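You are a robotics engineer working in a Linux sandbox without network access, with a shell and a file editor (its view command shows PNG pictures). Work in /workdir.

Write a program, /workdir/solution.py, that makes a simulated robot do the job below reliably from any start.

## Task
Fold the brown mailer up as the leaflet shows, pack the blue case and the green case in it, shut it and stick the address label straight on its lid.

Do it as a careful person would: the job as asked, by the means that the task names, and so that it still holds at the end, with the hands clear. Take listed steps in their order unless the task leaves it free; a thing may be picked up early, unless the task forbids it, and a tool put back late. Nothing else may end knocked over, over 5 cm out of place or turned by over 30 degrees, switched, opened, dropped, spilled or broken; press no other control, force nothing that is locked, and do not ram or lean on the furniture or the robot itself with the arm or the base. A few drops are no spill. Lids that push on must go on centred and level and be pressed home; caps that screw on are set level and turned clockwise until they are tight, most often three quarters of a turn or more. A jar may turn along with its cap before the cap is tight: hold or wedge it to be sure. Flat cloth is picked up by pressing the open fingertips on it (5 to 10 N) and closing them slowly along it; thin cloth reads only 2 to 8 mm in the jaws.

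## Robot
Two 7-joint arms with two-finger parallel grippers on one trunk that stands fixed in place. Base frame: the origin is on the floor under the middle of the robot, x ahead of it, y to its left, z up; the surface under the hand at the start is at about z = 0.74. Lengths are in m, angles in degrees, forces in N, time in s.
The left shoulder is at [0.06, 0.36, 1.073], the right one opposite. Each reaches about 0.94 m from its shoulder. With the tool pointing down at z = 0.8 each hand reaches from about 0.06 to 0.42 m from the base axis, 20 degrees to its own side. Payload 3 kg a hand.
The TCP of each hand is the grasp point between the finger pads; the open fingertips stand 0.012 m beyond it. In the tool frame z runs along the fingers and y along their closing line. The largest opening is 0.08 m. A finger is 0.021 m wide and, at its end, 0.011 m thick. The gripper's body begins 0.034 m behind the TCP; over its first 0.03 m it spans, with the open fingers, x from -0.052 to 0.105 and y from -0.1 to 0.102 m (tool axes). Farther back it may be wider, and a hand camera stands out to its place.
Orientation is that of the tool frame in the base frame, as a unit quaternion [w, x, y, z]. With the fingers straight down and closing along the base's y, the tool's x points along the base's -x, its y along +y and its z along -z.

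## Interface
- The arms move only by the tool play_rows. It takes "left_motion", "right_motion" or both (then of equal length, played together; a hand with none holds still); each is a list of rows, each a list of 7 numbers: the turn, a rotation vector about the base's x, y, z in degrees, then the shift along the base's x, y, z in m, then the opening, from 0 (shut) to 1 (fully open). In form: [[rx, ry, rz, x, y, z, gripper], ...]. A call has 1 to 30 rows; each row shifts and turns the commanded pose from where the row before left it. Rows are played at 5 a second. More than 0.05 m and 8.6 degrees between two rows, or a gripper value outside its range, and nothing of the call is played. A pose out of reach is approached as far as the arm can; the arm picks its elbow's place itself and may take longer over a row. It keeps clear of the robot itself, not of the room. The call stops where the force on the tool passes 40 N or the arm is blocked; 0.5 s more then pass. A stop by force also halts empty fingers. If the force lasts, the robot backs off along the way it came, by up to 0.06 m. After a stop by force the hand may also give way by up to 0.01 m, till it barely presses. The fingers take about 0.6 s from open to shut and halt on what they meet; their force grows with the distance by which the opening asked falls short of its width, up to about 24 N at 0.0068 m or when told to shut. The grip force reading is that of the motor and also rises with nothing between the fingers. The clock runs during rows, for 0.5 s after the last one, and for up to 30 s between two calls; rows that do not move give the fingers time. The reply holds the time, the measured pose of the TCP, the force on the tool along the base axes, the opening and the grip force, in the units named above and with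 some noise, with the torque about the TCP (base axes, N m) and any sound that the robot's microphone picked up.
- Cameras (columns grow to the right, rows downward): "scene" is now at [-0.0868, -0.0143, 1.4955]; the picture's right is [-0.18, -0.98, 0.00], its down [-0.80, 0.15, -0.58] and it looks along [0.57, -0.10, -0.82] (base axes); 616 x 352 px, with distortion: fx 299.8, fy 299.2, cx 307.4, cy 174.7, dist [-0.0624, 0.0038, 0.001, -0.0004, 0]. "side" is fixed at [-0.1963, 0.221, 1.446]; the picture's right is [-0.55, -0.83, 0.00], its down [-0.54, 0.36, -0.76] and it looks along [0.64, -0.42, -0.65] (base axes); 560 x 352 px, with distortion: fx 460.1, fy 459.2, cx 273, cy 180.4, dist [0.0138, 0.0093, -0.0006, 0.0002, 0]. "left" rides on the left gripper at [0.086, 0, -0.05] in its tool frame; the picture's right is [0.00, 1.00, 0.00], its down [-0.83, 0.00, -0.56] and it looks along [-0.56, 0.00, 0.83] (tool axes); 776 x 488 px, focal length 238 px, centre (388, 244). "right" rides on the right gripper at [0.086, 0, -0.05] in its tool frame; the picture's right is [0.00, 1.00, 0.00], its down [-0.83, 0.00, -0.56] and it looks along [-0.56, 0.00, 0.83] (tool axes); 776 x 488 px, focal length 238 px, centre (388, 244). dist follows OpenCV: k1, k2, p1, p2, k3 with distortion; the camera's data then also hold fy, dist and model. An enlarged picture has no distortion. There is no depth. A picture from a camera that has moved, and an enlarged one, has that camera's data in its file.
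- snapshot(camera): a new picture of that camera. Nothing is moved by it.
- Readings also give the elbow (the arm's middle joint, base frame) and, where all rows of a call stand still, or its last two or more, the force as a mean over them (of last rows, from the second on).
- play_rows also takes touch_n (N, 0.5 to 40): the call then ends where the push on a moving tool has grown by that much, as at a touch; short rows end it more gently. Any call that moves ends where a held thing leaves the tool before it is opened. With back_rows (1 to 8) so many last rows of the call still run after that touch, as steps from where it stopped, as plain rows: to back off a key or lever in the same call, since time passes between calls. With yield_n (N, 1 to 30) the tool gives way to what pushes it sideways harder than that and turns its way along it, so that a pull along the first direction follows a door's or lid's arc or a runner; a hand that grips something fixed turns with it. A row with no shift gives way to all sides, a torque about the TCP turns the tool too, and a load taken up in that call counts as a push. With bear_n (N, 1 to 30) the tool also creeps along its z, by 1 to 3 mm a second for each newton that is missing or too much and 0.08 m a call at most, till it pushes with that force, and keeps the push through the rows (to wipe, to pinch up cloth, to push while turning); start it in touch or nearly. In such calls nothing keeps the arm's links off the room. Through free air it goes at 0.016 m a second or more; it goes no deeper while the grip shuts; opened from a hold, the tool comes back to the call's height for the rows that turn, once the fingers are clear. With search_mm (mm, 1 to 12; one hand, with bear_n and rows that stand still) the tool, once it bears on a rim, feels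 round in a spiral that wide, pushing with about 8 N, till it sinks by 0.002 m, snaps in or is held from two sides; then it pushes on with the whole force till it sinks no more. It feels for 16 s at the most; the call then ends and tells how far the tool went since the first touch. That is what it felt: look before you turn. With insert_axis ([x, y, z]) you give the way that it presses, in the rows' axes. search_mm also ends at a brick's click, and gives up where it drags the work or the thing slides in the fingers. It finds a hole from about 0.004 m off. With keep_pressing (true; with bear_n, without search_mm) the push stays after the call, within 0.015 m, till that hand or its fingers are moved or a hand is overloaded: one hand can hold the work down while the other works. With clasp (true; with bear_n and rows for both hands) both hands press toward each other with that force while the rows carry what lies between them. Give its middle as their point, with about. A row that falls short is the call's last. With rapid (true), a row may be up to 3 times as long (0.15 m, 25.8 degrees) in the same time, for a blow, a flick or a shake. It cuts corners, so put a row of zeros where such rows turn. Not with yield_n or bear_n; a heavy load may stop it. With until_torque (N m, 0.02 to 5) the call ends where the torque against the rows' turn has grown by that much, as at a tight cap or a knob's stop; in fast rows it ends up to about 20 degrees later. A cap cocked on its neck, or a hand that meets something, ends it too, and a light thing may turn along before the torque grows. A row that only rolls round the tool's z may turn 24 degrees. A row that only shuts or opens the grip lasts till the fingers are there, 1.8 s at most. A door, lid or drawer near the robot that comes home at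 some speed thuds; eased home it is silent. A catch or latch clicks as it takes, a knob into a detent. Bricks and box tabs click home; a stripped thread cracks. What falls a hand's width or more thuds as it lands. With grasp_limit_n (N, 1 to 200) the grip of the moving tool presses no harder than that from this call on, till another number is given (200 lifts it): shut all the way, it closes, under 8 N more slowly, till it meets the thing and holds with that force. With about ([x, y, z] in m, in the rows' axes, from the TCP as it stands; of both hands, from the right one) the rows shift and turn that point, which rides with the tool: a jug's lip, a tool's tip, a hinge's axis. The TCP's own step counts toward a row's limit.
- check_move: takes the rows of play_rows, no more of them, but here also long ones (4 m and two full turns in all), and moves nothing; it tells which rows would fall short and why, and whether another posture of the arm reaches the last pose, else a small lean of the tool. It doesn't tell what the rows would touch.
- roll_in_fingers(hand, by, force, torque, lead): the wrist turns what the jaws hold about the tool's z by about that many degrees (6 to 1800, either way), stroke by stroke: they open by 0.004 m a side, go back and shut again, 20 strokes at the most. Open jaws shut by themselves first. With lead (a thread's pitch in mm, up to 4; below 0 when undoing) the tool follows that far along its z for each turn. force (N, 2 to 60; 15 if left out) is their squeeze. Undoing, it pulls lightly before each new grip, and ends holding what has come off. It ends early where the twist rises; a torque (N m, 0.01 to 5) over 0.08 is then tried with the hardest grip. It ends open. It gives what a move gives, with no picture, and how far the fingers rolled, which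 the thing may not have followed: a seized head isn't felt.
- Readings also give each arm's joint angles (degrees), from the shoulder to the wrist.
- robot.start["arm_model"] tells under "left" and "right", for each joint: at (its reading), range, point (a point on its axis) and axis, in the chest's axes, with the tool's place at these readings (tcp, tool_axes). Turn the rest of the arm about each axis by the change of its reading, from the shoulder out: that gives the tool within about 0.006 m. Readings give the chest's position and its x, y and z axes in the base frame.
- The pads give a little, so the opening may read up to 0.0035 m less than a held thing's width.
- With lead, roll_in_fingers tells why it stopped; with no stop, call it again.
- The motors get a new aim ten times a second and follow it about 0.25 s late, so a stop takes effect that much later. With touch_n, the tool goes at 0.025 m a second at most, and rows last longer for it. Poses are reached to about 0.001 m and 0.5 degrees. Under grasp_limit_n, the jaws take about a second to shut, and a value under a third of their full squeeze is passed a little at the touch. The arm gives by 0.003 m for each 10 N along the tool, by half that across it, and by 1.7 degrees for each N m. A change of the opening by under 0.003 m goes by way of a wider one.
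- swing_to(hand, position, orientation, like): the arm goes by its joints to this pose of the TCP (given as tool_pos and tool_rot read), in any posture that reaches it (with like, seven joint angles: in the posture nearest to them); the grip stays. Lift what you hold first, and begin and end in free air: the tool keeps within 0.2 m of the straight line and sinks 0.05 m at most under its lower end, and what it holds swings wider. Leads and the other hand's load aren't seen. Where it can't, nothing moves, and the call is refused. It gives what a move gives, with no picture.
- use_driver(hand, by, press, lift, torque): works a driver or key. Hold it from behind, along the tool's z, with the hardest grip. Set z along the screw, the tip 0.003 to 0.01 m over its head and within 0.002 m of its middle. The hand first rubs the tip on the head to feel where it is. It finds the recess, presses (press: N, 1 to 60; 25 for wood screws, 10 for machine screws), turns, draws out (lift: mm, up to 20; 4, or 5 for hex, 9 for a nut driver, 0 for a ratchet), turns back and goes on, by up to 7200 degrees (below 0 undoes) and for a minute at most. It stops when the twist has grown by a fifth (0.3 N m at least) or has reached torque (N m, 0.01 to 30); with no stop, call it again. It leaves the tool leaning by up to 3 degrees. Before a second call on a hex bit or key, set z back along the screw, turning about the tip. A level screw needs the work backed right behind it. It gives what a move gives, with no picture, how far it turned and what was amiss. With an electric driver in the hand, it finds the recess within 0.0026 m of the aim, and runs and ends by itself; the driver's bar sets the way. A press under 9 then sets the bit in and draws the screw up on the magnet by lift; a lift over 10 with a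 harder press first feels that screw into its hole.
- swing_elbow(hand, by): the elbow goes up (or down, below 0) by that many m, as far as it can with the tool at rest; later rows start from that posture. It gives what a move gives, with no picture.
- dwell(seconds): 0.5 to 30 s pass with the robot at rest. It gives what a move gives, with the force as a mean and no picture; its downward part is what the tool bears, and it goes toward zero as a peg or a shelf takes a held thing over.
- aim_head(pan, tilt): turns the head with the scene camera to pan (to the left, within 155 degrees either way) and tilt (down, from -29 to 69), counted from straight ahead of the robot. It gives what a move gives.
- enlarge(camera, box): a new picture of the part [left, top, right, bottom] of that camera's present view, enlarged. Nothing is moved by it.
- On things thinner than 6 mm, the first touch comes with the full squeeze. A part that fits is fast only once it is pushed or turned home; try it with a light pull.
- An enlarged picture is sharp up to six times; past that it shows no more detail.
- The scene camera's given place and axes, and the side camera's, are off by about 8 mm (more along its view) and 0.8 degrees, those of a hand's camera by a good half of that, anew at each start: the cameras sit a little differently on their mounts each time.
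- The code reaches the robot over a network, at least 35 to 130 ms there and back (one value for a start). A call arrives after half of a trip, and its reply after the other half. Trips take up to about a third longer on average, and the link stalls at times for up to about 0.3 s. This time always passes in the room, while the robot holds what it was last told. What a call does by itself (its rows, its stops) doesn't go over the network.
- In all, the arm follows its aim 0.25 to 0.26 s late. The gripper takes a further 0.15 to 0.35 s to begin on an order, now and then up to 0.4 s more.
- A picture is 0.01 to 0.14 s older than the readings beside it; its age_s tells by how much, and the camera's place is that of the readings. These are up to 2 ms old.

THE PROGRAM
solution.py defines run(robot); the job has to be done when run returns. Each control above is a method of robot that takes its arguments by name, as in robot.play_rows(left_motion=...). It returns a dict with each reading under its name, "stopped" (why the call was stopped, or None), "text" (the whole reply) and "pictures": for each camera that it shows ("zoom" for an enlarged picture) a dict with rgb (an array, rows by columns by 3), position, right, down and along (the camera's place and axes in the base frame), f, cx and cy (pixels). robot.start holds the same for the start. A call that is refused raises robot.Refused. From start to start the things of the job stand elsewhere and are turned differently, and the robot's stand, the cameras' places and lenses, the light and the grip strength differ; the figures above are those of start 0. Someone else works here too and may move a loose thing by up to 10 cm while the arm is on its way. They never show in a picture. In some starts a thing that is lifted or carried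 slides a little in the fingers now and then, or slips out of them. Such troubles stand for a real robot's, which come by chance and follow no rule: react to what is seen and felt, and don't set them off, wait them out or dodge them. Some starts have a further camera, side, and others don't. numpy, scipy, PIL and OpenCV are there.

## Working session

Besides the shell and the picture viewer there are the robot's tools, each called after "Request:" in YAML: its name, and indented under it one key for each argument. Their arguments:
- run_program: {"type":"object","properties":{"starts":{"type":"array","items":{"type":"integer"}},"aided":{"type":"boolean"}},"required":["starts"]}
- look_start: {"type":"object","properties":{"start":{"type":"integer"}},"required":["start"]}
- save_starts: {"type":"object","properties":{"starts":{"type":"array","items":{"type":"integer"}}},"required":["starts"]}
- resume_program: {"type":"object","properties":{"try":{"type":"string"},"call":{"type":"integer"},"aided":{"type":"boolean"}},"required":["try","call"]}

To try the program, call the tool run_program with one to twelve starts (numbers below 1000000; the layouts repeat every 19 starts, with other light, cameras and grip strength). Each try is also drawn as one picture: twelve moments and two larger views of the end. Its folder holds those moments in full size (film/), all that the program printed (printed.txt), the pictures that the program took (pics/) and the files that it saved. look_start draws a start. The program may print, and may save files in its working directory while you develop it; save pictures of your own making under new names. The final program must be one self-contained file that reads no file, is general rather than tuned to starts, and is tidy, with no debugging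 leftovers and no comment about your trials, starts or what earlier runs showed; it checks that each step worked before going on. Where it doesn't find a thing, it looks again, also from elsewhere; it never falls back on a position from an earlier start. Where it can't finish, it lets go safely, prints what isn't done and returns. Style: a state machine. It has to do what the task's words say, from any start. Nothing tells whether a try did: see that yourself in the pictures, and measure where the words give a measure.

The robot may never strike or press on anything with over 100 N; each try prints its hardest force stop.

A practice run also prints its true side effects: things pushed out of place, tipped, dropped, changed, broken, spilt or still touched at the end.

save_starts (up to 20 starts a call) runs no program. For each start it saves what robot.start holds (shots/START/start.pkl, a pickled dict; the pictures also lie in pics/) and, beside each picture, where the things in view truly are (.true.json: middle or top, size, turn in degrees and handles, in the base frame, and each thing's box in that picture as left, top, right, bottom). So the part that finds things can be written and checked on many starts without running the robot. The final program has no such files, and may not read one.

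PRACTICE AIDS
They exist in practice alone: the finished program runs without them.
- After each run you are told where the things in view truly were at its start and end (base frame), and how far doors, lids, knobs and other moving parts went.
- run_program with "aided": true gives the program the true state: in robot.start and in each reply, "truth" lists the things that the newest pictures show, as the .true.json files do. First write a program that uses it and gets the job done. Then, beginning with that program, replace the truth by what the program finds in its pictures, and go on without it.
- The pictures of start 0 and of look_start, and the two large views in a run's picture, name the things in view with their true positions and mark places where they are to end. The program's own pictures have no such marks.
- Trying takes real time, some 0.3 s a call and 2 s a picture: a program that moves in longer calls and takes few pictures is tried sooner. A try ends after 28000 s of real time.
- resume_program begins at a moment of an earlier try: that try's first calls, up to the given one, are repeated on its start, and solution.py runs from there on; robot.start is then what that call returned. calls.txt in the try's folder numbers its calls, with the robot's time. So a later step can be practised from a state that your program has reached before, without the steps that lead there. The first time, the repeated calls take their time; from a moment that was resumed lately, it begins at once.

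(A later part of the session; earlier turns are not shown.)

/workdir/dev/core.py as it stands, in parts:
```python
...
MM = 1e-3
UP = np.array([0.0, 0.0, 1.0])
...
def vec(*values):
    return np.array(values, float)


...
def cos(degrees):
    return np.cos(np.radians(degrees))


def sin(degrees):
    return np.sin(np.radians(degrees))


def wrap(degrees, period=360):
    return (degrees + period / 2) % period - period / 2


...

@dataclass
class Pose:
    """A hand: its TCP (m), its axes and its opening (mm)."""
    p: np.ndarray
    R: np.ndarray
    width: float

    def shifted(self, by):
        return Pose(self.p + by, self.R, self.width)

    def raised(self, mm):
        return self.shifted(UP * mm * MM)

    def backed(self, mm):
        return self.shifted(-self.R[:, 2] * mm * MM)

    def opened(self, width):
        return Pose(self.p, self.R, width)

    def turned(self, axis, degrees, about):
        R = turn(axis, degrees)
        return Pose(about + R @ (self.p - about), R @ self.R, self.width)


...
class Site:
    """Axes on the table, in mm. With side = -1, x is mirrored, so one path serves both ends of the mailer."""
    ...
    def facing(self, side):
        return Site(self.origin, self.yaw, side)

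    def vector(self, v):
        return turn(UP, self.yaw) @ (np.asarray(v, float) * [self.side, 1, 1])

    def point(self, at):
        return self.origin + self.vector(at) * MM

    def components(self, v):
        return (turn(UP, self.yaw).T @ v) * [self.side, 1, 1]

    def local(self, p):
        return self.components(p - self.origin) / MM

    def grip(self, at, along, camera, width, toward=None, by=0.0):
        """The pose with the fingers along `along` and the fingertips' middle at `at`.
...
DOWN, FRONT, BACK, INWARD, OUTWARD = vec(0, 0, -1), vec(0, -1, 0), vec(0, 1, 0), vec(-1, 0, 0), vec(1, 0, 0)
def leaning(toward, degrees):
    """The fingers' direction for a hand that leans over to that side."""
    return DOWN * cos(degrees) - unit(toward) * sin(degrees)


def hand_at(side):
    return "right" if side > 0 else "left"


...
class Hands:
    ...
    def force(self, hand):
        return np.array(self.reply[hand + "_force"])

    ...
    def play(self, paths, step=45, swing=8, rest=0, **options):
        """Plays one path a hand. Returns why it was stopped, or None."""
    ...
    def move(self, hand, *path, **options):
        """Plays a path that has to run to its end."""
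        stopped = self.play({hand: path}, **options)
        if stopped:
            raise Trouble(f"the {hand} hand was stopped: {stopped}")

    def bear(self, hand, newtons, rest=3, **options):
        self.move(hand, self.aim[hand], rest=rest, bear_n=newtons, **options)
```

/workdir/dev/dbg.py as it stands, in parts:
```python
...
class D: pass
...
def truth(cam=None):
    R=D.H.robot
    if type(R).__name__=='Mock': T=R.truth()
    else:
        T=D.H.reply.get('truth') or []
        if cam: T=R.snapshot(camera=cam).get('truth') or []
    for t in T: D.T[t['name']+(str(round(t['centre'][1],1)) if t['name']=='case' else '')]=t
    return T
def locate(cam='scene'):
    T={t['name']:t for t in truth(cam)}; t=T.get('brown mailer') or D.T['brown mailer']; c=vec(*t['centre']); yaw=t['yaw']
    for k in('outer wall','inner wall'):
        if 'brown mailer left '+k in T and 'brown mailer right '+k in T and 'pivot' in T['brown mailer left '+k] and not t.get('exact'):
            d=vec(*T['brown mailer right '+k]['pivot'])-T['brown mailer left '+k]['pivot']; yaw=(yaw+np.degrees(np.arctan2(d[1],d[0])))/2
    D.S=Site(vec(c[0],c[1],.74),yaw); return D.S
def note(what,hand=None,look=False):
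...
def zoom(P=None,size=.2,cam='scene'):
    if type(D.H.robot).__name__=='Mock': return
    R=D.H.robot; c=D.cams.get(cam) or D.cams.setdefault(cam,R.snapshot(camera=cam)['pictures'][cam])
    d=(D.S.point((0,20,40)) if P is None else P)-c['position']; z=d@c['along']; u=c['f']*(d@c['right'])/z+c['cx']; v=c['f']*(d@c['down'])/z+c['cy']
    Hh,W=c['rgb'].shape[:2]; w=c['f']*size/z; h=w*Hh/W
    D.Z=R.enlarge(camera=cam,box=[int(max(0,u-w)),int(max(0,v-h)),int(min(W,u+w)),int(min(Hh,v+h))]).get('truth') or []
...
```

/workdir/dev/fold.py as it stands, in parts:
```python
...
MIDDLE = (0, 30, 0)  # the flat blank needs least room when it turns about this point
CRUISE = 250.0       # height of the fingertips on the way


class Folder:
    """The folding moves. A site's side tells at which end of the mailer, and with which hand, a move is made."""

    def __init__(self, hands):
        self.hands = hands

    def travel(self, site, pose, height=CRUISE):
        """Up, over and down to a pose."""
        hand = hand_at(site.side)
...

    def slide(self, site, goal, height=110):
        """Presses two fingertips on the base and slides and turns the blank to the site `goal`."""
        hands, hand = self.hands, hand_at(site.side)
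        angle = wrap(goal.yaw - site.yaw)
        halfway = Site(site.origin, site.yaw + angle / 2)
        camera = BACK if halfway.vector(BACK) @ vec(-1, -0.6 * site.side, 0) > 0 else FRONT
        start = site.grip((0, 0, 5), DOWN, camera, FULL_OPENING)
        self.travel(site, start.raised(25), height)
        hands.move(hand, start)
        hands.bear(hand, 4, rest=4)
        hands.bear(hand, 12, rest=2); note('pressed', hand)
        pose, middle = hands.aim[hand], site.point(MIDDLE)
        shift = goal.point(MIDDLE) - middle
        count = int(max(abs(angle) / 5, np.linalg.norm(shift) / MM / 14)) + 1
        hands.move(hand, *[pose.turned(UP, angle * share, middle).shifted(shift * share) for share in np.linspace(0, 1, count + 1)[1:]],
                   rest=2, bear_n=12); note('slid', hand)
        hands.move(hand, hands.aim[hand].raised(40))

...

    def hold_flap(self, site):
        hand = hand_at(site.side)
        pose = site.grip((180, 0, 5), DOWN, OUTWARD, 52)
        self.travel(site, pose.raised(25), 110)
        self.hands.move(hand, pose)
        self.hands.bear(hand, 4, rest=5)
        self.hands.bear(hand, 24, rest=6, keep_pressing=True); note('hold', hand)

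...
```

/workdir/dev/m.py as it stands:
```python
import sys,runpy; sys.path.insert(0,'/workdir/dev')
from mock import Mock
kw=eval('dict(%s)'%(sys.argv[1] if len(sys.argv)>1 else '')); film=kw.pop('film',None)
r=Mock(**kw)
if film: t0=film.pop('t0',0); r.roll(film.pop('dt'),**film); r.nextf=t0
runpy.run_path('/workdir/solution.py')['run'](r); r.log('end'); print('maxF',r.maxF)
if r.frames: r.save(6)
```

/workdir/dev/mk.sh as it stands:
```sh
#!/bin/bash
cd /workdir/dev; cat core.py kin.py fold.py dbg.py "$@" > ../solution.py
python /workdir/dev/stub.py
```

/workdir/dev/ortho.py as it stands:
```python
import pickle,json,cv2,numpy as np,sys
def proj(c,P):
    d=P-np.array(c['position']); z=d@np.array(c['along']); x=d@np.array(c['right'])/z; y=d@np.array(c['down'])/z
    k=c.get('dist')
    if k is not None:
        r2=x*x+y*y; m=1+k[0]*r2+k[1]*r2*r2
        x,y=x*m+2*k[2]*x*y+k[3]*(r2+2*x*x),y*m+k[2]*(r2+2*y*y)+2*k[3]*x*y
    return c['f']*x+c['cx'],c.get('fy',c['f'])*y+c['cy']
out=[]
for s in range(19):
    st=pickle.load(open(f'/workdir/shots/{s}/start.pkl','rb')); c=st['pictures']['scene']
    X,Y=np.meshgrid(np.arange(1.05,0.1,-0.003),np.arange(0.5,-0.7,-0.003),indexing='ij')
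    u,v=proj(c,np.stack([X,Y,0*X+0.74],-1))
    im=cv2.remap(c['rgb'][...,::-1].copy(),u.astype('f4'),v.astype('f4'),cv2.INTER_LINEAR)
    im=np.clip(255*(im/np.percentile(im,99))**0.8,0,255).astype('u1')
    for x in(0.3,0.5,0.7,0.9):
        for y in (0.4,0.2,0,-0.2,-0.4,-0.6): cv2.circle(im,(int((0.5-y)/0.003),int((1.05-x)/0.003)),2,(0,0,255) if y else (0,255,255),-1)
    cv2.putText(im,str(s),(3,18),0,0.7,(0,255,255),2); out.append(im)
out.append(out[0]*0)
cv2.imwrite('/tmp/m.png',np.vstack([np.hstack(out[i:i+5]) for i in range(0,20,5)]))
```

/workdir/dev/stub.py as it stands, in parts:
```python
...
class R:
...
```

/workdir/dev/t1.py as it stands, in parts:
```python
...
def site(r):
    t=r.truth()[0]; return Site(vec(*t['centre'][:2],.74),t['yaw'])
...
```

```bash
cd /workdir
for r in 022 023 024 025 026; do echo == $r; grep -v "^travel" runs/${r}_*/printed.txt | cut -c1-150 | head -40; done; cat dev/e9.py | cut -c1-220
```

```text
== 022
  F [ 1.2 -0.8  5.7] T [-0.08  0.    0.01] w 0.0802 0.2 t 6.6
  F [ 1.3 -0.3  6.2] T [-0.04  0.    0.02] w 0.0712 1.9 t 8.6
  F [ 5.4 -4.5 22.2] T [-0.18 -0.07  0.05] w 0.0712 2.0 t 10.1
  F [ 1.8 -6.9 22.2] T [-0.08 -0.04  0.18] w 0.0683 12.2 t 16.6
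t=17.7 r p[ 0.456  -0.1399  0.7542] e[-1.2 -1.   3.1] a5.7 F[-0.2  1.2  1. ] w0.0656 ['stops so far: 1, the hardest at 40 N', 'stopped in row 3 (right
  F [-1.1 -0.5  1. ] T [ 0.01 -0.01  0.05] w 0.0656 0.1 t 17.7
   ANG {'fw': 0.7} [([0.533, -0.122, 0.741], -104.0, 0)]
  F [-0.6  2.7 11.1] T [0.44 0.1  0.03] w 0.0534 0.1 t 19.5
   ANG {'fw': 0.7} [([0.529, -0.119, 0.741], -104.0, 0)]
  F [-1.3  0.5 -0.6] T [ 0.01 -0.07  0.02] w 0.0261 0.0 t 21.3
   ANG {'fw': 0.7, 'lbe': 0.3} [([0.52, -0.116, 0.742], -104.0, 0)]
   ANG {'fw': 0.7} [([0.52, -0.116, 0.742], -104.0, 0)]
== 023
  F [ 0.7 -0.2  5.9] T [-0.1  -0.02  0.05] p [ 34.7 -66.1  14. ] w 0.0802 0.1 t 6.6
  F [-0.9 -0.9  1.8] T [ 0.08 -0.01  0.05] p [ 34.4 -66.3  14.1] w 0.0715 0.0 t 8.7
  F [ 5.3 -3.1 19.8] T [-0.22 -0.01  0.09] p [ 34.7 -66.   13.9] w 0.0715 0.0 t 10.1
  F [ 3.5 -6.6 17.4] T [-0.11 -0.02  0.02] p [ 36.  -67.   13.3] w 0.066 10.1 t 16.1
  F [ 0.1 -3.4 18.6] T [ 0.69 -0.11 -0.08] p [ 34.9 -63.4  16.7] w 0.0644 11.7 t 17.8
   ANG {'fw': 6.0, 'low': 0.3} [([0.535, -0.121, 0.741], -104.0, 0)]
  F [ 2.4 -4.8 21.7] T [0.89 0.01 0.01] p [ 34.5 -59.3  21.6] w 0.0639 11.8 t 20.1
   ANG {'fw': 16.9, 'low': 0.3} [([0.535, -0.121, 0.741], -104.0, 0)]
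  F [ 2.2 -4.2 29.3] T [ 0.85  0.02 -0.06] p [ 34.1 -53.4  30. ] w 0.0618 11.7 t 22.3
   ANG {'fw': 34.7, 'low': 0.3} [([0.535, -0.121, 0.741], -104.0, 0)]
  F [ 2.1 -5.6 24.6] T [ 0.69 -0.07 -0.01] p [ 34.  -53.9  30.3] w 0.0641 0.1 t 23.8
t=24.9 r p[ 0.4665 -0.14    0.7755] e[ 17.6  -3.9 -56.5] a0.9 F[ 0.4 -0.3  4.7] w0.0793 ['stops so far: 1, the hardest at 40 N', 'stopped in row 3 (ri
   ANG {'fw': 12.1, 'row': 0.7} [([0.539, -0.122, 0.742], -104.0, 0)]
t=33.6 l p[ 0.5615 -0.0872  0.7573] e[ 2.6 -3.6 -0.5] a0.2 F[0.4 0.5 2.1] w0.0399 ['stops so far: 2, the hardest at 40 N', 'stopped in row 4 (left han
  F [-0.9 -0.6  1.8] T [ 0.   -0.13 -0.02] p [171.8  19.8  14.6] w 0.0799 0.0 t 35.2
  F [4.4 0.4 2.9] T [-0.04 -0.23 -0.03] p [165.1  19.1  15.7] w 0.08 0.4 t 37.3
  F [ 0.7  0.1 -0.3] T [-0.    0.01 -0.03] p [162.6  18.7  16.7] w 0.08 0.1 t 38.2
   ANG {'fw': 12.1} [([0.544, -0.118, 0.741], -104.0, 0)]
  F [-0.3 -0.2 -0.4] T [ 0.03 -0.    0.02] p [157.4  18.6  19.7] w 0.08 0.1 t 39.4
   ANG {'fw': 12.1} [([0.544, -0.116, 0.741], -104.0, 0)]
  F [-0.1 -0.  -0.2] T [ 0.03  0.01 -0.02] p [147.   19.6  27. ] w 0.08 0.1 t 40.9
   ANG {'fw': 12.1} [([0.544, -0.117, 0.741], -104.0, 0)]
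  F [-0.2  0.3  0.6] T [0.06 0.01 0.  ] p [134.5  19.   38.5] w 0.08 0.1 t 42.8
   ANG {'fw': 12.1} [([0.544, -0.117, 0.741], -104.0, 0)]
  F [-0.6 -0.7 -0.1] T [ 0.01 -0.01  0.  ] p [120.7  19.   48.1] w 0.08 0.1 t 44.5
   ANG {'fw': 12.1} [([0.544, -0.117, 0.741], -104.0, 0)]
  F [ 0.5 -0.8  0.4] T [0.02 0.   0.05] p [150.3  20.5  68.8] w 0.08 0.0 t 46.3
   ANG {'fw': 12.1} [([0.544, -0.117, 0.741], -104.0, 0)]
== 024
  F [ 0.7 -0.2  5.9] T [-0.1  -0.02  0.05] p [ 34.7 -66.1  14. ] w 0.0802 0.1 t 6.6
  F [-1.5 -1.7  5.6] T [-0.11 -0.01  0.  ] p [ 34.2 -66.1  14. ] w 0.0716 0.0 t 8.7
  F [ 4.6 -2.  16.4] T [-0.2   0.    0.02] p [ 34.2 -66.1  13.9] w 0.0716 0.0 t 10.1
  F [ 1.8 -8.7 17.4] T [-0.14 -0.02  0.12] p [ 35.8 -67.6  13.3] w 0.0672 11.1 t 16.2
t=17.1 r p[ 0.4549 -0.1397  0.7542] e[-0.4 -0.2 -3.5] a6.0 F[0.2 0.  1.1] w0.0646 ['stops so far: 1, the hardest at 40 N', 'stopped in row 2 (right ha
  F [-0.   0.2  1.1] T [-0.01  0.03  0.02] p [ 36.1 -66.7  14.2] w 0.0646 0.1 t 17.1
  F [0.4 0.8 0. ] T [ 0.01  0.04 -0.01] p [ 35.4 -63.6  20.2] w 0.0547 0.1 t 19.3
t=21.5 r p[ 0.4644 -0.1403  0.7615] e[ 1.6  0.6 -6.6] a2.4 F[-0.3  1.2  3.6] w0.0255 ['stops so far: 2, the hardest at 40 N', 'stopped in row 7 (right
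  F [-1.1 -0.6  3.6] T [-0.    0.01  0.  ] p [ 34.4 -57.3  21.5] w 0.0255 0.0 t 21.5
   ANG {'fw': 0.3} [([0.531, -0.12, 0.742], -104.0, 0)]
  F [0.5 0.2 1.4] T [-0.01 -0.01 -0.03] p [ 34.4 -57.3  21.9] w 0.0258 0.0 t 22.8
   ANG {'fw': 0.3} [([0.531, -0.12, 0.742], -104.0, 0)]
  F [ 1.8 -3.4  6.8] T [ 0.23  0.   -0.02] p [ 25.6 204.2  13.6] w 0.0796 0.0 t 30.0
  F [ 1.4 -2.2  5.1] T [ 0.23 -0.01 -0.01] p [ 25.6 203.9  13.7] w 0.0734 0.0 t 32.6
  F [ 3.3 -3.8 19.7] T [ 0.07 -0.03  0.  ] p [ 24.5 205.2  13.3] w 0.0727 2.4 t 34.0
  F [ 0.8  4.5 14.8] T [-0.16 -0.06 -0.08] p [ 24.8 206.9  15. ] w 0.0663 11.0 t 40.0
  F [ 1.   3.4 18.9] T [-0.71 -0.02  0.1 ] p [ 24.9 205.6  17.4] w 0.0659 12.1 t 42.3
  F [ 2.4  3.5 21.1] T [-0.91 -0.05  0.09] p [ 24.5 201.9  22.8] w 0.0644 11.3 t 44.5
  F [ 5.1 -1.9 23.4] T [-0.8  -0.03  0.01] p [ 24.3 195.9  31.1] w 0.0611 11.0 t 46.5
   ANG {'tf': 40.1} [([0.528, -0.119, 0.742], -104.0, 0)]
  F [ 2.9  1.1 18.7] T [-0.59 -0.06  0.06] p [ 24.  196.1  30.9] w 0.0604 0.1 t 48.0
   ANG {'tf': 15.0, 'lbe': 0.3} [([0.527, -0.118, 0.742], -104.0, 0)]
t=60.6 r p[ 0.3986 -0.1232  0.7459] e[-92.   21.8 -43. ] a2.6 F[-7.3 -2.3 13.9] w0.0000 ['stops so far: 3, the hardest at 48 N', 'stopped in row 7 (ri
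   ANG {'fw': 0.3, 'lbe': 0.3} [([0.528, -0.119, 0.741], -104.0, 0)]
t=61.8 r p[ 0.3986 -0.1236  0.7459] e[-41.9   8.9 -45.8] a4.1 F[-5.5  0.9  1.3] w0.0000 ['stops so far: 4, the hardest at 48 N', 'stopped in row 3 (ri
   ANG {'fw': 0.3, 'lbe': 0.3} [([0.528, -0.119, 0.741], -104.0, 0)]
   ANG {'fw': 0.3, 'lbe': 0.3} [([0.528, -0.119, 0.742], -104.0, 0)]
   ANG {'fw': 0.3, 'lbe': 0.3} [([0.528, -0.119, 0.742], -104.0, 0)]
   ANG {'fw': 0.3, 'lbe': 0.3} [([0.528, -0.119, 0.742], -104.0, 0)]
   ANG {'fw': 0.3, 'lbe': 0.3} [([0.528, -0.119, 0.742], -104.0, 0)]
   ANG {'fw': 0.3, 'lbe': 0.3} [([0.528, -0.119, 0.742], -104.0, 0)]
   ANG {'fw': 0.3, 'lbe': 0.3} [([0.528, -0.119, 0.742], -104.0, 0)]
lid
   ANG {'tf': 16.8, 'lbe': 0.3, 'l': 2.8, 'bw': 3.1, 'fw': 0.3} [([0.517, -0.114, 0.742], -105.0, 0)]
t=86.2 r p[ 0.7404 -0.1966  0.8027] e[0.2 0.3 0.7] a0.2 F[ 0.4 -0.8 -2. ] w0.0000 ['stops so far: 4, the hardest at 48 N']
   ANG {'liw': 1.1, 'lwt': 1.2, 'tf': 19.0, 'low': 2.0, 'lbe': 0.3, 'l': 4.6, 'lfe': 0.5, 'bw': 4.9, 'fw': 0.3} [([0.509, -0.109, 0.751], -107.0, 4)]
t=88.0 r p[ 0.7171 -0.1918  0.8383] e[ 1.1 -0.9  1.3] a0.4 F[ 1.1 -1.4  0.4] w0.0000 ['stops so far: 4, the hardest at 48 N']
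   ANG {'liw': 2.6, 'lwt': 2.8, 'tf': 23.6, 'low': 5.4, 'lbe': 0.3, 'l': 8.0, 'lfe': 2.4, 'bw': 7.7, 'fw': 0.3} [([0.495, -0.102, 0.763], -110.0, 11)]
t=89.8 r p[ 0.6868 -0.1837  0.8679] e[-0.1 -0.1  0.9] a0.4 F[ 1.1 -1.8  0.4] w0.0000 ['stops so far: 4, the hardest at 48 N']
   ANG {'liw': 4.4, 'lwt': 4.9, 'tf': 26.5, 'low': 8.5, 'lbe': 0.3, 'l': 10.8, 'lfe': 2.9, 'bw': 10.6} [([0.476, -0.089, 0.778], -116.0, 18)]
== 025
Traceback (most recent call last):
  File "solution.py", line 436, in run
    D.T={}; D.cams={}; D.Z=[]; D.pics=True; D.cam=False; D.H=Hands(robot); D.F=Folder(D.H); locate('scene')
                                                                                            ~~~~~~^^^^^^^^^
  File "solution.py", line 410, in locate
    T={t['name']:t for t in truth(cam)}; t=T.get('brown mailer') or D.T['brown mailer']; c=vec(*t['centre']); yaw=t['yaw']
                            ~~~~~^^^^^
  File "solution.py", line 403, in truth
    if hasattr(R,'latch'): T=R.truth()
                             ~~~~~~~^^
Refused: no such method
== 026
land     t=9 r p[ 27.5 -66.3  14.6] e[0. 0. 0.] F[ 2.1 -1.3  4. ] T[16.  -2.2 -8. ] w80.0 
74       t=12 r p[ 27.4 -66.4  14.7] e[0. 0. 0.] F[0.8 0.3 2.6] T[ 9.   1.2 -3. ] w72.7 
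bear     t=13 r p[ 27.1 -65.9  14.4] e[0. 0. 0.] F[-1.1 -1.8 10.8] T[15.   5.8 -3. ] w74.1 
shut     t=19 r p[ 27.4 -66.   14.5] e[0. 0. 0.] F[ 1.3 -1.2 11.9] T[31.3 -1.5  4. ] w56.5 
rot      t=21 r p[ 27.3 -65.4  16.3] e[0. 0. 0.] F[ 2.6 -1.  14.8] T[55.5  0.4 -7. ] w56.4 
rot      t=23 r p[ 26.3 -60.   21.9] e[0. 0. 0.] F[ 1.1  1.6 14.8] T[42.2 -3.9  4. ] w41.3 
rot      t=25 r p[ 27.3 -56.1  20.7] e[0. 0. 0.] F[-0.4  2.5  8.6] T[10.2  0.5  0. ] w10.9 
SET ('front wall',) 0.2
land     t=33 r p[ 28.6 -70.4  13. ] e[0. 0. 0.] F[ 0.4 -1.5  4.8] T[16.7 -1.  -5. ] w79.4 
74       t=35 r p[ 28.7 -70.6  13.2] e[0. 0. 0.] F[ 0.2 -2.5  4.9] T[17.5  0.3 -3. ] w74.4 
bear     t=37 r p[ 28.7 -70.5  12.8] e[0. 0. 0.] F[ 2.2 -3.4  9.8] T[35.9 -3.4 -4. ] w74.2 
shut     t=43 r p[ 28.5 -70.4  12.9] e[0. 0. 0.] F[-1.2 -2.5  9.3] T[33.7  1.3  4. ] w68.0 
rot      t=44 r p[ 28.4 -70.3  17. ] e[0. 0. 0.] F[ 1.6 -1.3 13.3] T[60.9 -4.3 -5. ] w67.7 
rot      t=46 r p[ 28.6 -65.   23. ] e[0. 0. 0.] F[ 0.  -0.5 16.6] T[60.2 -5.5  1. ] w60.3 
rot      t=48 r p[ 28.6 -59.6  26.1] e[0. 0. 0.] F[-0.6  1.8  2.5] T[ 1.7 -2.7  0. ] w30.0 
SET ('front wall',) 0.3
TROUBLE lift ["right joints allow a turn about the tool's z of: [190.0, -190.0]"]
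trouble  t=52 l p[-386.9 -168.6  261.4] e[0.  2.8 1.4] F[-0.  -0.7  0.2] T[ 2.7 -2.4  0. ] w79.9 
trouble  t=52 r p[ 29.5 -74.   55.1] e[ 0.9 -2.4 -3. ] F[ 0.9 -0.3  0. ] T[2.9 0.7 2. ] w31.1 
        [([0.507, -0.112, 0.742], -104.0, 0)]
def ang(b,cam='right',keys=None):
    r=b.note(b.r.snapshot(camera=cam)); T={''.join(w[0] for w in t['name'][13:].split()):t['now'] for t in r.get('truth',[]) if 'now' in t}
    print('   ANG',{k:v for k,v in T.items() if abs(v)>0.25},[(t['centre'],t['yaw'],t['tilt']) for t in r.get('truth',[]) if t['name']=='brown mailer'])

def upd(b,M):
    t=b.truth['brown mailer']; return Frame(t['centre'],t['yaw'])
def show(r,M,h): print('  F',(M.R.T@r[h+'_force']).round(1),'T',(M.R.T@r[h+'_ft_torque']).round(2),'p',M.inv(r[h+'_tool_pos']).round(1),'w',r[h+'_gripper_width'],r[h+'_gripper_force'],'t',r['clock'])
def pinchlift(b,M,h,E,u,cam,S=13,N=18):
    E=A([*E,0.]);u=A([*u,0.]); ax=M.R@np.cross([0,0,1],u)
    R0=M.R@frame([0,0,-1],[*cam,0]); sg=np.sign(R0[:,1]@(M.R@u))
    R=rot(ax,-2)@R0; off=[0,-40*sg,12]
    def go(w,**k): show(b.go(**{h:w},say=False,**k),M,h)
    b.go(**{h:[(tip(M(*(E-4*u+[0,0,80])),R,off),R,1),(tip(M(*(E-4*u+[0,0,3])),R,off),)]},say=False,grasp_limit_n=S)
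    go((None,),hold=4,bear_n=4)
    go((None,None,72/80),hold=2,bear_n=4)
    go((None,),hold=3,bear_n=N)
    go((None,None,0),hold=2,bear_n=N)
    for fs in ((1,2,3,4.5,6),(2,4,6,8,10),(2,4,6,8,10,12,14)):
        p,R=b.cmd[h]; w=b.last[h+'_gripper_width']*500
        piv=p+R@A([0,(w+9)*sg,11])/1000
        go([(piv+rot(ax,f)@(p-piv),rot(ax,f)@R) for f in fs],bear_n=N); ang(b,h)
    w=b.last[h+'_gripper_width']
    go((b.cmd[h][0]+[0,0,0.002],None,(w+0.001)/0.08),grasp_limit_n=200)
    b.go(**{h:[(b.cmd[h][0]+[0,0,0.01],),(b.cmd[h][0]+[0,0,0.02],None,1),(b.cmd[h][0]+[0,0,0.06]-0.02*(M.R@u),)]},step=0.01,say=False); ang(b,h)
def main(robot):
    b=Bot(robot); M=mframe2(b)
    b.go(left=([0.5,0.3,1.0],),say=False)
    pinchlift(b,M,'right',(35,-103.5),(0,1),(1,0)); M=upd(b,M)
    b.go(right=([0.6,-0.3,0.95],DOWN),say=False)
    # two hands on the right flap
    RL=M.R@rot('y',-10)@frame([0,0,-1],[-1,0,0])
    RR=M.R@rot('y',3)@frame([0,0,-1],[0,-1,0]); sg=np.sign(RR[:,1]@M.R[:,0]); off=[0,40*sg,12]
    b.go(left=[(tip(M(-40,10,130),RL,[0,0,12]),RL,0.5),(tip(M(-40,10,6),RL,[0,0,12]),)],right=[(tip(M(212,22,60),RR,off),RR,1),(tip(M(212,22,3),RR,off),)],say=False,hold=1)
    b.go(left=(None,),hold=5,bear_n=22,keep_pressing=True)
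    def go(w,**k): show(b.go(right=w,say=False,**k),M,'right')
    go((None,),hold=4,bear_n=3)
    go((b.cmd['right'][0]+[0,0,0.0005],),hold=6,bear_n=8,insert_axis=list(-M.R[:,0]))
    for dz in (2,4,8,10,10):
        go((b.cmd['right'][0]+[0,0,dz/1000],),step=0.002,bear_n=8,insert_axis=list(-M.R[:,0])); ang(b)
    go((b.cmd['right'][0]+M.R@[0.03,0,0.02],)); ang(b)
```

```bash
cd /workdir
python dev/ortho.py; python - <<'E'
import json
for s in range(19):
    T=json.load(open(f'/workdir/shots/{s}/pics/000_scene.true.json'))['things']
    g=lambda n:[(t['centre'][:2],t['yaw']) for t in T if t['name']==n]
    print(s,g('brown mailer'),g('case'),g('label feeder'))
E
```

```text
0 [([0.468, -0.281], 6.0)] [([0.357, 0.013], -111.0), ([0.529, 0.172], -144.0)] [([0.505, -0.479], -77.0)]
1 [([0.569, -0.164], 41.0)] [([0.456, 0.173], 89.0), ([0.718, 0.19], 48.0)] [([0.724, -0.409], -103.0)]
2 [([0.56, -0.1], -161.0)] [([0.498, 0.273], 46.0), ([0.46, 0.135], 155.0)] [([0.619, -0.434], -104.0)]
3 [([0.594, -0.087], 84.0)] [([0.479, 0.205], 64.0), ([0.621, 0.231], -119.0)] [([0.538, -0.407], -54.0)]
4 [([0.342, -0.054], -113.0)] [([0.504, 0.095], 81.0), ([0.417, 0.22], -35.0)] [([0.563, -0.339], -90.0)]
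5 [([0.398, -0.176], -92.0)] [([0.599, 0.186], -107.0), ([0.582, 0.045], 56.0)] [([0.463, -0.461], -68.0)]
6 [([0.631, -0.062], -117.0)] [([0.731, 0.275], 156.0), ([0.781, 0.133], -16.0)] []
7 [([0.716, -0.092], 100.0)] [([0.451, 0.064], -42.0), ([0.566, 0.12], 94.0)] [([0.48, -0.459], -69.0)]
8 [([0.528, -0.121], -104.0)] [([0.734, 0.2], 80.0), ([0.669, 0.064], -111.0)] []
9 [([0.452, -0.288], 23.0)] [([0.349, 0.041], -102.0), ([0.536, 0.036], -21.0)] [([0.593, -0.462], -118.0)]
10 [([0.54, -0.098], -105.0)] [([0.68, 0.104], 70.0), ([0.767, 0.226], -29.0)] []
11 [([0.574, -0.162], -42.0)] [([0.523, 0.212], -62.0), ([0.684, 0.151], 144.0)] [([0.608, -0.426], -69.0)]
12 [([0.627, -0.158], -30.0)] [([0.696, 0.238], -43.0), ([0.522, 0.068], -137.0)] [([0.668, -0.409], -60.0)]
13 [([0.671, -0.094], 155.0)] [([0.522, 0.176], 105.0), ([0.772, 0.157], -65.0)] [([0.711, -0.47], -90.0)]
14 [([0.484, -0.229], -41.0)] [([0.378, 0.09], -46.0), ([0.495, 0.079], -124.0)] [([0.601, -0.457], -80.0)]
15 [([0.49, -0.317], 85.0)] [([0.452, 0.128], 87.0), ([0.404, -0.038], 136.0)] [([0.652, -0.517], -79.0)]
16 [([0.612, -0.153], -59.0)] [([0.623, 0.162], -140.0), ([0.512, 0.279], 19.0)] [([0.539, -0.377], -59.0)]
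17 [([0.595, -0.063], 46.0)] [([0.544, 0.209], 46.0), ([0.714, 0.157], -170.0)] [([0.565, -0.413], -84.0)]
18 [([0.506, -0.101], -84.0)] [([0.502, 0.146], 5.0), ([0.658, 0.142], 80.0)] [([0.672, -0.413], -58.0)]
```

View /tmp/m.png

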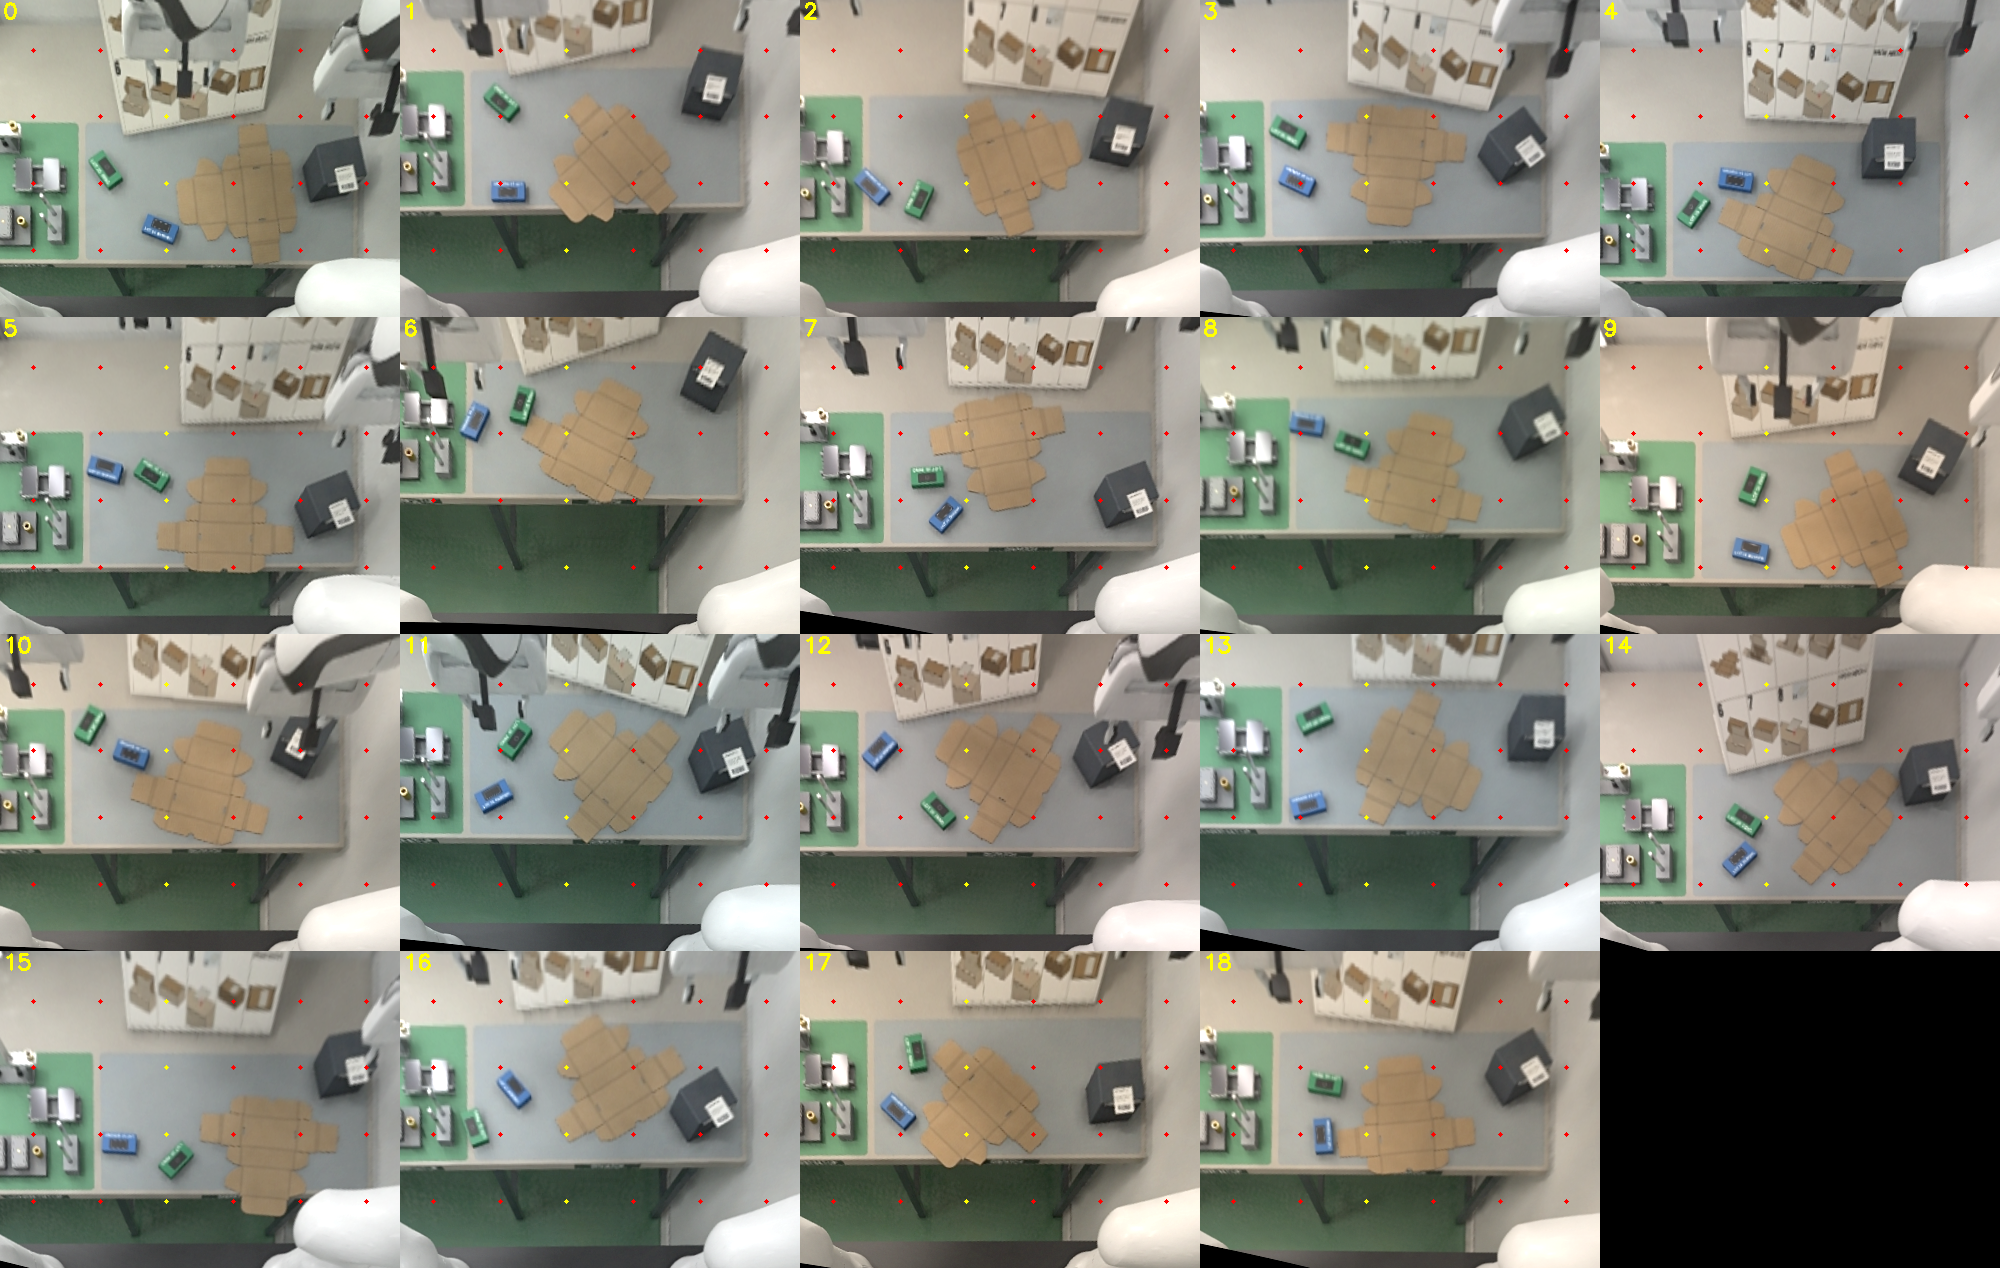

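```bash
cd /workdir/dev; cat t1.py; python - <<'E'
s=open('fold.py').read()
a=s.index('    def slide('); b=s.index('    def hold_flap(')
s=s[:a]+'''    def drag(self, site, shift):
        """Presses the shut fingertips on the base and draws the blank along. It follows most of the way."""
        hands, hand = self.hands, hand_at(site.side)
        start = Site(site.origin - 0.15 * shift, 0, 1).grip((0, 0, 6), DOWN, (-1, 0, 0), 0)
        self.travel(site, start.raised(15), 110)
        hands.move(hand, start, step=4, rest=1)
        hands.bear(hand, 4, rest=4)
        hands.play({hand: [hands.aim[hand].shifted(shift / DRAG_YIELD)]}, step=3, bear_n=7); note('dragged', hand)
        hands.move(hand, hands.aim[hand].raised(40))

    def flap_grip(self, site, flap, angle, lean, width, lift=0.0, out=0.0):
        """The hand with the pad of its outer finger under the edge of a flap that stands at `angle`."""
        edge = flap.crease + flap.outward * (flap.length * cos(angle) + out) + UP * (flap.length * sin(angle) + lift)
        along = leaning(flap.outward, lean)
        return site.grip(edge + along * BITE, along, flap.camera, width, flap.outward, width / 2)

    def take(self, site, flap):
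        """Hooks a flap that hangs over the bench's edge and closes on it while bending it up."""
        hands, hand = self.hands, hand_at(site.side)
        ready = self.flap_grip(site, flap, 0, TAKE_LEAN, 64, out=12)
        self.travel(site, ready.backed(50), 110)
        hands.move(hand, ready, step=15)
        hands.move(hand, self.flap_grip(site, flap, 0, TAKE_LEAN, 64, out=-3), step=5, rest=1); note('hooked', hand, 'now')
        hands.move(hand, *[self.flap_grip(site, flap, 0, TAKE_LEAN, width, out=-3) for width in (60, 56, 52, 48, 44)])
        path = []
        for width in (40, 36, 32, 28, 24, 20, 16, 12, 8, 4):
            angle = np.interp(width, [3, 6.9, 11.2, 16.2, 22.4, 30.9, 44], [60, 50, 40, 30, 20, 10, 0])
            path.append(self.flap_grip(site, flap, angle, TAKE_LEAN, width, lift=3, out=-3))
        hands.move(hand, *path[:5], step=3); note('cocked', hand, 'now')
        hands.move(hand, *path[5:], step=4)
        hands.move(hand, path[-1].opened(0), rest=2); note('taken', hand, 'now')

    def carry(self, site, flap, goal):
        """Stands the held flap up and uses it as a handle to draw the blank to the site `goal`."""
        hands, hand = self.hands, hand_at(site.side)
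        angle, shift = wrap(goal.yaw - site.yaw), goal.point(MIDDLE) - site.point(MIDDLE)
        count = int(max(abs(angle) / 6, np.linalg.norm(shift) / MM / 20)) + 2
        path = [self.flap_grip(site, flap, 90 - lean, lean, 0, lift=4, out=-3) for lean in (25, 20, 15)]
        path += [path[-1].turned(UP, angle * share, site.point(MIDDLE)).shifted(shift * share) for share in np.linspace(0, 1, count + 1)[1:]]
        hands.move(hand, *path, step=25, rest=2); note('carried', hand, 'now')
        goal = goal.facing(site.side)
        hands.move(hand, *[self.flap_grip(goal, flap, angle, 15, width, lift=2, out=-3) for angle, width in ((68, 5), (60, 10), (52, 15), (44, 21), (36, 27), (30, 34), (26, 44))], step=5)
        hands.move(hand, self.flap_grip(goal, flap, 26, 15, 56, lift=2, out=8), step=5); note('loose', hand, 'now')
        hands.move(hand, hands.aim[hand].backed(40), step=15)

'''+s[b:]
s=s.replace("CRUISE = 250.0","""DRAG_YIELD = 0.72    # share of the fingertips' way that the dragged blank follows
BITE = 22.0          # how far the fingers reach past a flap's edge
TAKE_LEAN = 30.0
CRUISE = 250.0""")
s=s.replace("class Folder:",'''@dataclass
class Flap:
    """One of the four outermost panels: where it is gripped along its crease, where it points and how long it is."""
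    name: str
    crease: np.ndarray
    outward: np.ndarray
    length: float
    camera: np.ndarray = None


class Folder:''')
open('fold.py','w').write(s)
E
cat > e14.py <<'E'
EDGE=.39; Y0=-.07
def now(*names): return [D.T.get('brown mailer '+n,{}).get('now',0) for n in names]
def move_case(H,F,c,yaw,to,yaw2):
    S=Site(vec(*c,.74),wrap(yaw,180),-1); cam=S.components(vec(-1,0,0)); cam=vec(np.sign(cam[0]),0,0)
    p=S.grip((0,0,3),DOWN,cam,80); F.travel(S,p.raised(30),100); H.move('left',p,step=10); H.move('left',p.opened(0),rest=2); note('case','left')
    q=Site(vec(*to,.74),wrap(yaw2,180),-1).grip((0,0,5),DOWN,cam,0); F.travel(S,q.raised(15),40); H.move('left',q,step=5); H.move('left',q.opened(80)); H.move('left',q.opened(80).raised(100))
FL=dict(f=Flap('front wall',vec(30,-45.6,1.5),FRONT,58),r=Flap('right inner wall',vec(148,-22,1.5),OUTWARD,56.5),t=Flap('tuck flap',vec(0,191.2,1.5),BACK,50.8),l=Flap('left inner wall',vec(-148,-22,1.5),INWARD,56.5))
def station(f,over):
    yaw=180-np.degrees(np.arctan2(f.outward[1],f.outward[0])); reach=(f.crease-MIDDLE)@f.outward+f.length-over
    g=Site(vec(EDGE+reach/1000,Y0,.74),yaw); return Site(g.point((0,-30,0)),yaw)
def main(H,F,S):
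    D.pics=False
    if type(H.robot).__name__!='Mock':
        move_case(H,F,(.669,.064),-111,(.48,.22),0)
        H.move('left',Pose(vec(.45,.32,1.0),np.diag([-1.,1,-1]),80))
    order='frtl'
    g=station(FL['f'],60); F.drag(S,g.point(MIDDLE)-S.point(MIDDLE)); truth('right'); S=locate('scene'); print('GOAL',g.local(S.origin),wrap(S.yaw-g.yaw))
    for i,k in enumerate(order):
        f=FL[k]; g=station(FL[order[i+1]],55) if i<3 else Site(vec(EDGE+.13,Y0,.74),-90)
        f.camera=np.cross(UP,f.outward)*CAM
        F.take(S,f); F.carry(S,f,g); truth('right'); S=locate('scene'); print('GOAL',g.local(S.origin),wrap(S.yaw-g.yaw),'SET',now(f.name)); zoom(size=.3)
CAM=1
E
./mk.sh e14.py; cd ..; time python dev/m.py "c=(.528,-.121),yaw=-104,edge=.39,film=dict(dt=1.5,t0=15,az=-80,el=10,at=(.40,-.1,.78),size=.35)"
```

```text
import sys; sys.path.insert(0,'/workdir/dev')
from mock import Mock
exec(open('/workdir/dev/core.py').read())
np.set_printoptions(precision=1,suppress=True)
def site(r):
    t=r.truth()[0]; return Site(vec(*t['centre'][:2],.74),t['yaw'])
def jump(H,h,pose):
    q=Rotation.from_matrix(pose.R).as_quat(); H.reply=H.robot.swing_to(h,pose.p,[q[3],*q[:3]]); H.aim[h]=Pose(pose.p,pose.R,H.aim[h].width); H.move(h,pose)
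def hold_flap(H,S,x=180,w=52):
    h=hand_at(S.side); p=S.grip((x,0,4),DOWN,OUTWARD,w)
    jump(H,h,p.raised(60)); H.move(h,p,rest=1); H.bear(h,4); H.bear(h,24,rest=12,keep_pressing=True)
stub ok 59 []
GOAL [-13.5  -9.3   0. ] -14.595154754580278
hooked     t=24  | at -73.6 -56.9 z0.0 yaw-14.5 tilt0  | Rfin-base:3
cocked     t=27 fw=6 bw=3 | at -70.9 -57.5 z4.8 yaw-14.5 tilt5  | Rfin-fw:2 Rpad-fw:1
taken      t=31 fw=55 bw=3 | at -72.1 -57.5 z2.5 yaw-14.6 tilt3  | Rfin-fw:2 Rpad-fw:7
carried    t=35 fw=69 bw=4 | at 39.4 -44.0 z3.1 yaw-89.9 tilt4  | Rpad-fw:10
loose      t=39 fw=34(69) | at 39.4 -56.7 z0.0 yaw-89.6 tilt0  | Rpad-fw:4 Rfin-fw:1
GOAL [ 0.1 16.7  0. ] 0.4327089975797662 SET [np.float64(34.12938055124045)]
hooked     t=47 fw=34 | at 41.7 -57.2 z0.0 yaw-89.7 tilt0  | Lbod-right.link7:12
cocked     t=50 fw=34 row=4 rwt=3 riw=3 | at 44.4 -57.7 z0.9 yaw-89.9 tilt1  | Rfin-riw:1 Rpad-riw:1
taken      t=54 fw=34 rwt=27 riw=32 | at 40.5 -56.4 z0.1 yaw-89.6 tilt0  | Rfin-riw:1 Rpad-riw:4
carried    t=59 fw=34 row=2 rwt=34 riw=38 | at 77.3 -71.3 z0.0 yaw180.0 tilt0  | Rpad-riw:6
loose      t=62 fw=34 rwt=14(34) riw=16(38) | at 77.1 -82.6 z0.0 yaw179.8 tilt0  | Rpad-riw:2 Rfin-riw:1
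GOAL [-12.6  -0.1   0. ] -0.20411428034390156 SET [np.float64(16.119990304319323)]
hooked     t=70 fw=34 rwt=14 riw=16 | at 79.5 -82.6 z0.1 yaw179.8 tilt0  | Lbod-right.link7:58
cocked     t=73 fw=34 lid=3 tuck=7 rwt=14 riw=16 | at 82.0 -82.6 z0.0 yaw179.8 tilt0  | Rfin-tuck:2 Rpad-tuck:2
taken      t=77 fw=34 lid=3 tuck=56 rwt=14 riw=16 | at 80.0 -82.5 z0.1 yaw179.8 tilt0  | Rfin-tuck:4 Rpad-tuck:6
carried    t=81 fw=34 lid=4 tuck=71 rwt=14 riw=16 | at 39.3 -102.7 z0.0 yaw90.0 tilt0  | Rpad-tuck:9 Lfin-right.link7:11
loose      t=84 fw=34 tuck=35(71) rwt=14 riw=16 | at 39.4 -112.9 z0.1 yaw90.0 tilt0  | Rpad-tuck:3 Rfin-tuck:1
GOAL [ -0.1 -12.9   0. ] -0.011331454877733904 SET [np.float64(35.40937586342033)]
TROUBLE the right hand was stopped: force ['']
trouble    t=87 fw=34 tuck=35 rwt=14 riw=16 | at 39.4 -112.9 z0.1 yaw90.0 tilt0  | Lbod-right.link7:60
end        t=87 fw=34 tuck=35 rwt=14 riw=16 | at 39.4 -112.9 z0.1 yaw90.0 tilt0  | 
maxF 41.662265745013954
real	0m56.827s
user	0m56.328s
sys	0m0.325s
```

```bash
cd /workdir/dev; python - <<'E'
s=open('fold.py').read()
a=s.index("        goal = goal.facing(site.side)\n"); b=s.index('    def hold_flap(')
s=s[:a]+'''        outward = path[-1].R[:, 1] * np.sign(path[-1].R[:, 1] @ goal.facing(site.side).vector(flap.outward))
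        hands.move(hand, *[path[-1].opened(width).shifted(outward * (width / 2 - 2) * MM) for width in (8, 16, 24, 32, 40, 50)], rest=1); note('loose', hand, 'now')
        hands.move(hand, hands.aim[hand].backed(40), step=15)

'''+s[b:]
open('fold.py','w').write(s)
s=open('e14.py').read()
s=s.replace("        H.move('left',Pose(vec(.45,.32,1.0)","    H.move('left',Pose(vec(.45,.36,1.0)")
s=s.replace("    order='frtl'","    order='frtl'\n    F.travel(S,Pose(vec(.45,-.2,.95),np.diag([-1.,1,-1]),0),100)")
s+='''
'''
open('e14.py','w').write(s)
E
./mk.sh e14.py
```

```text
stub ok 56 []
```

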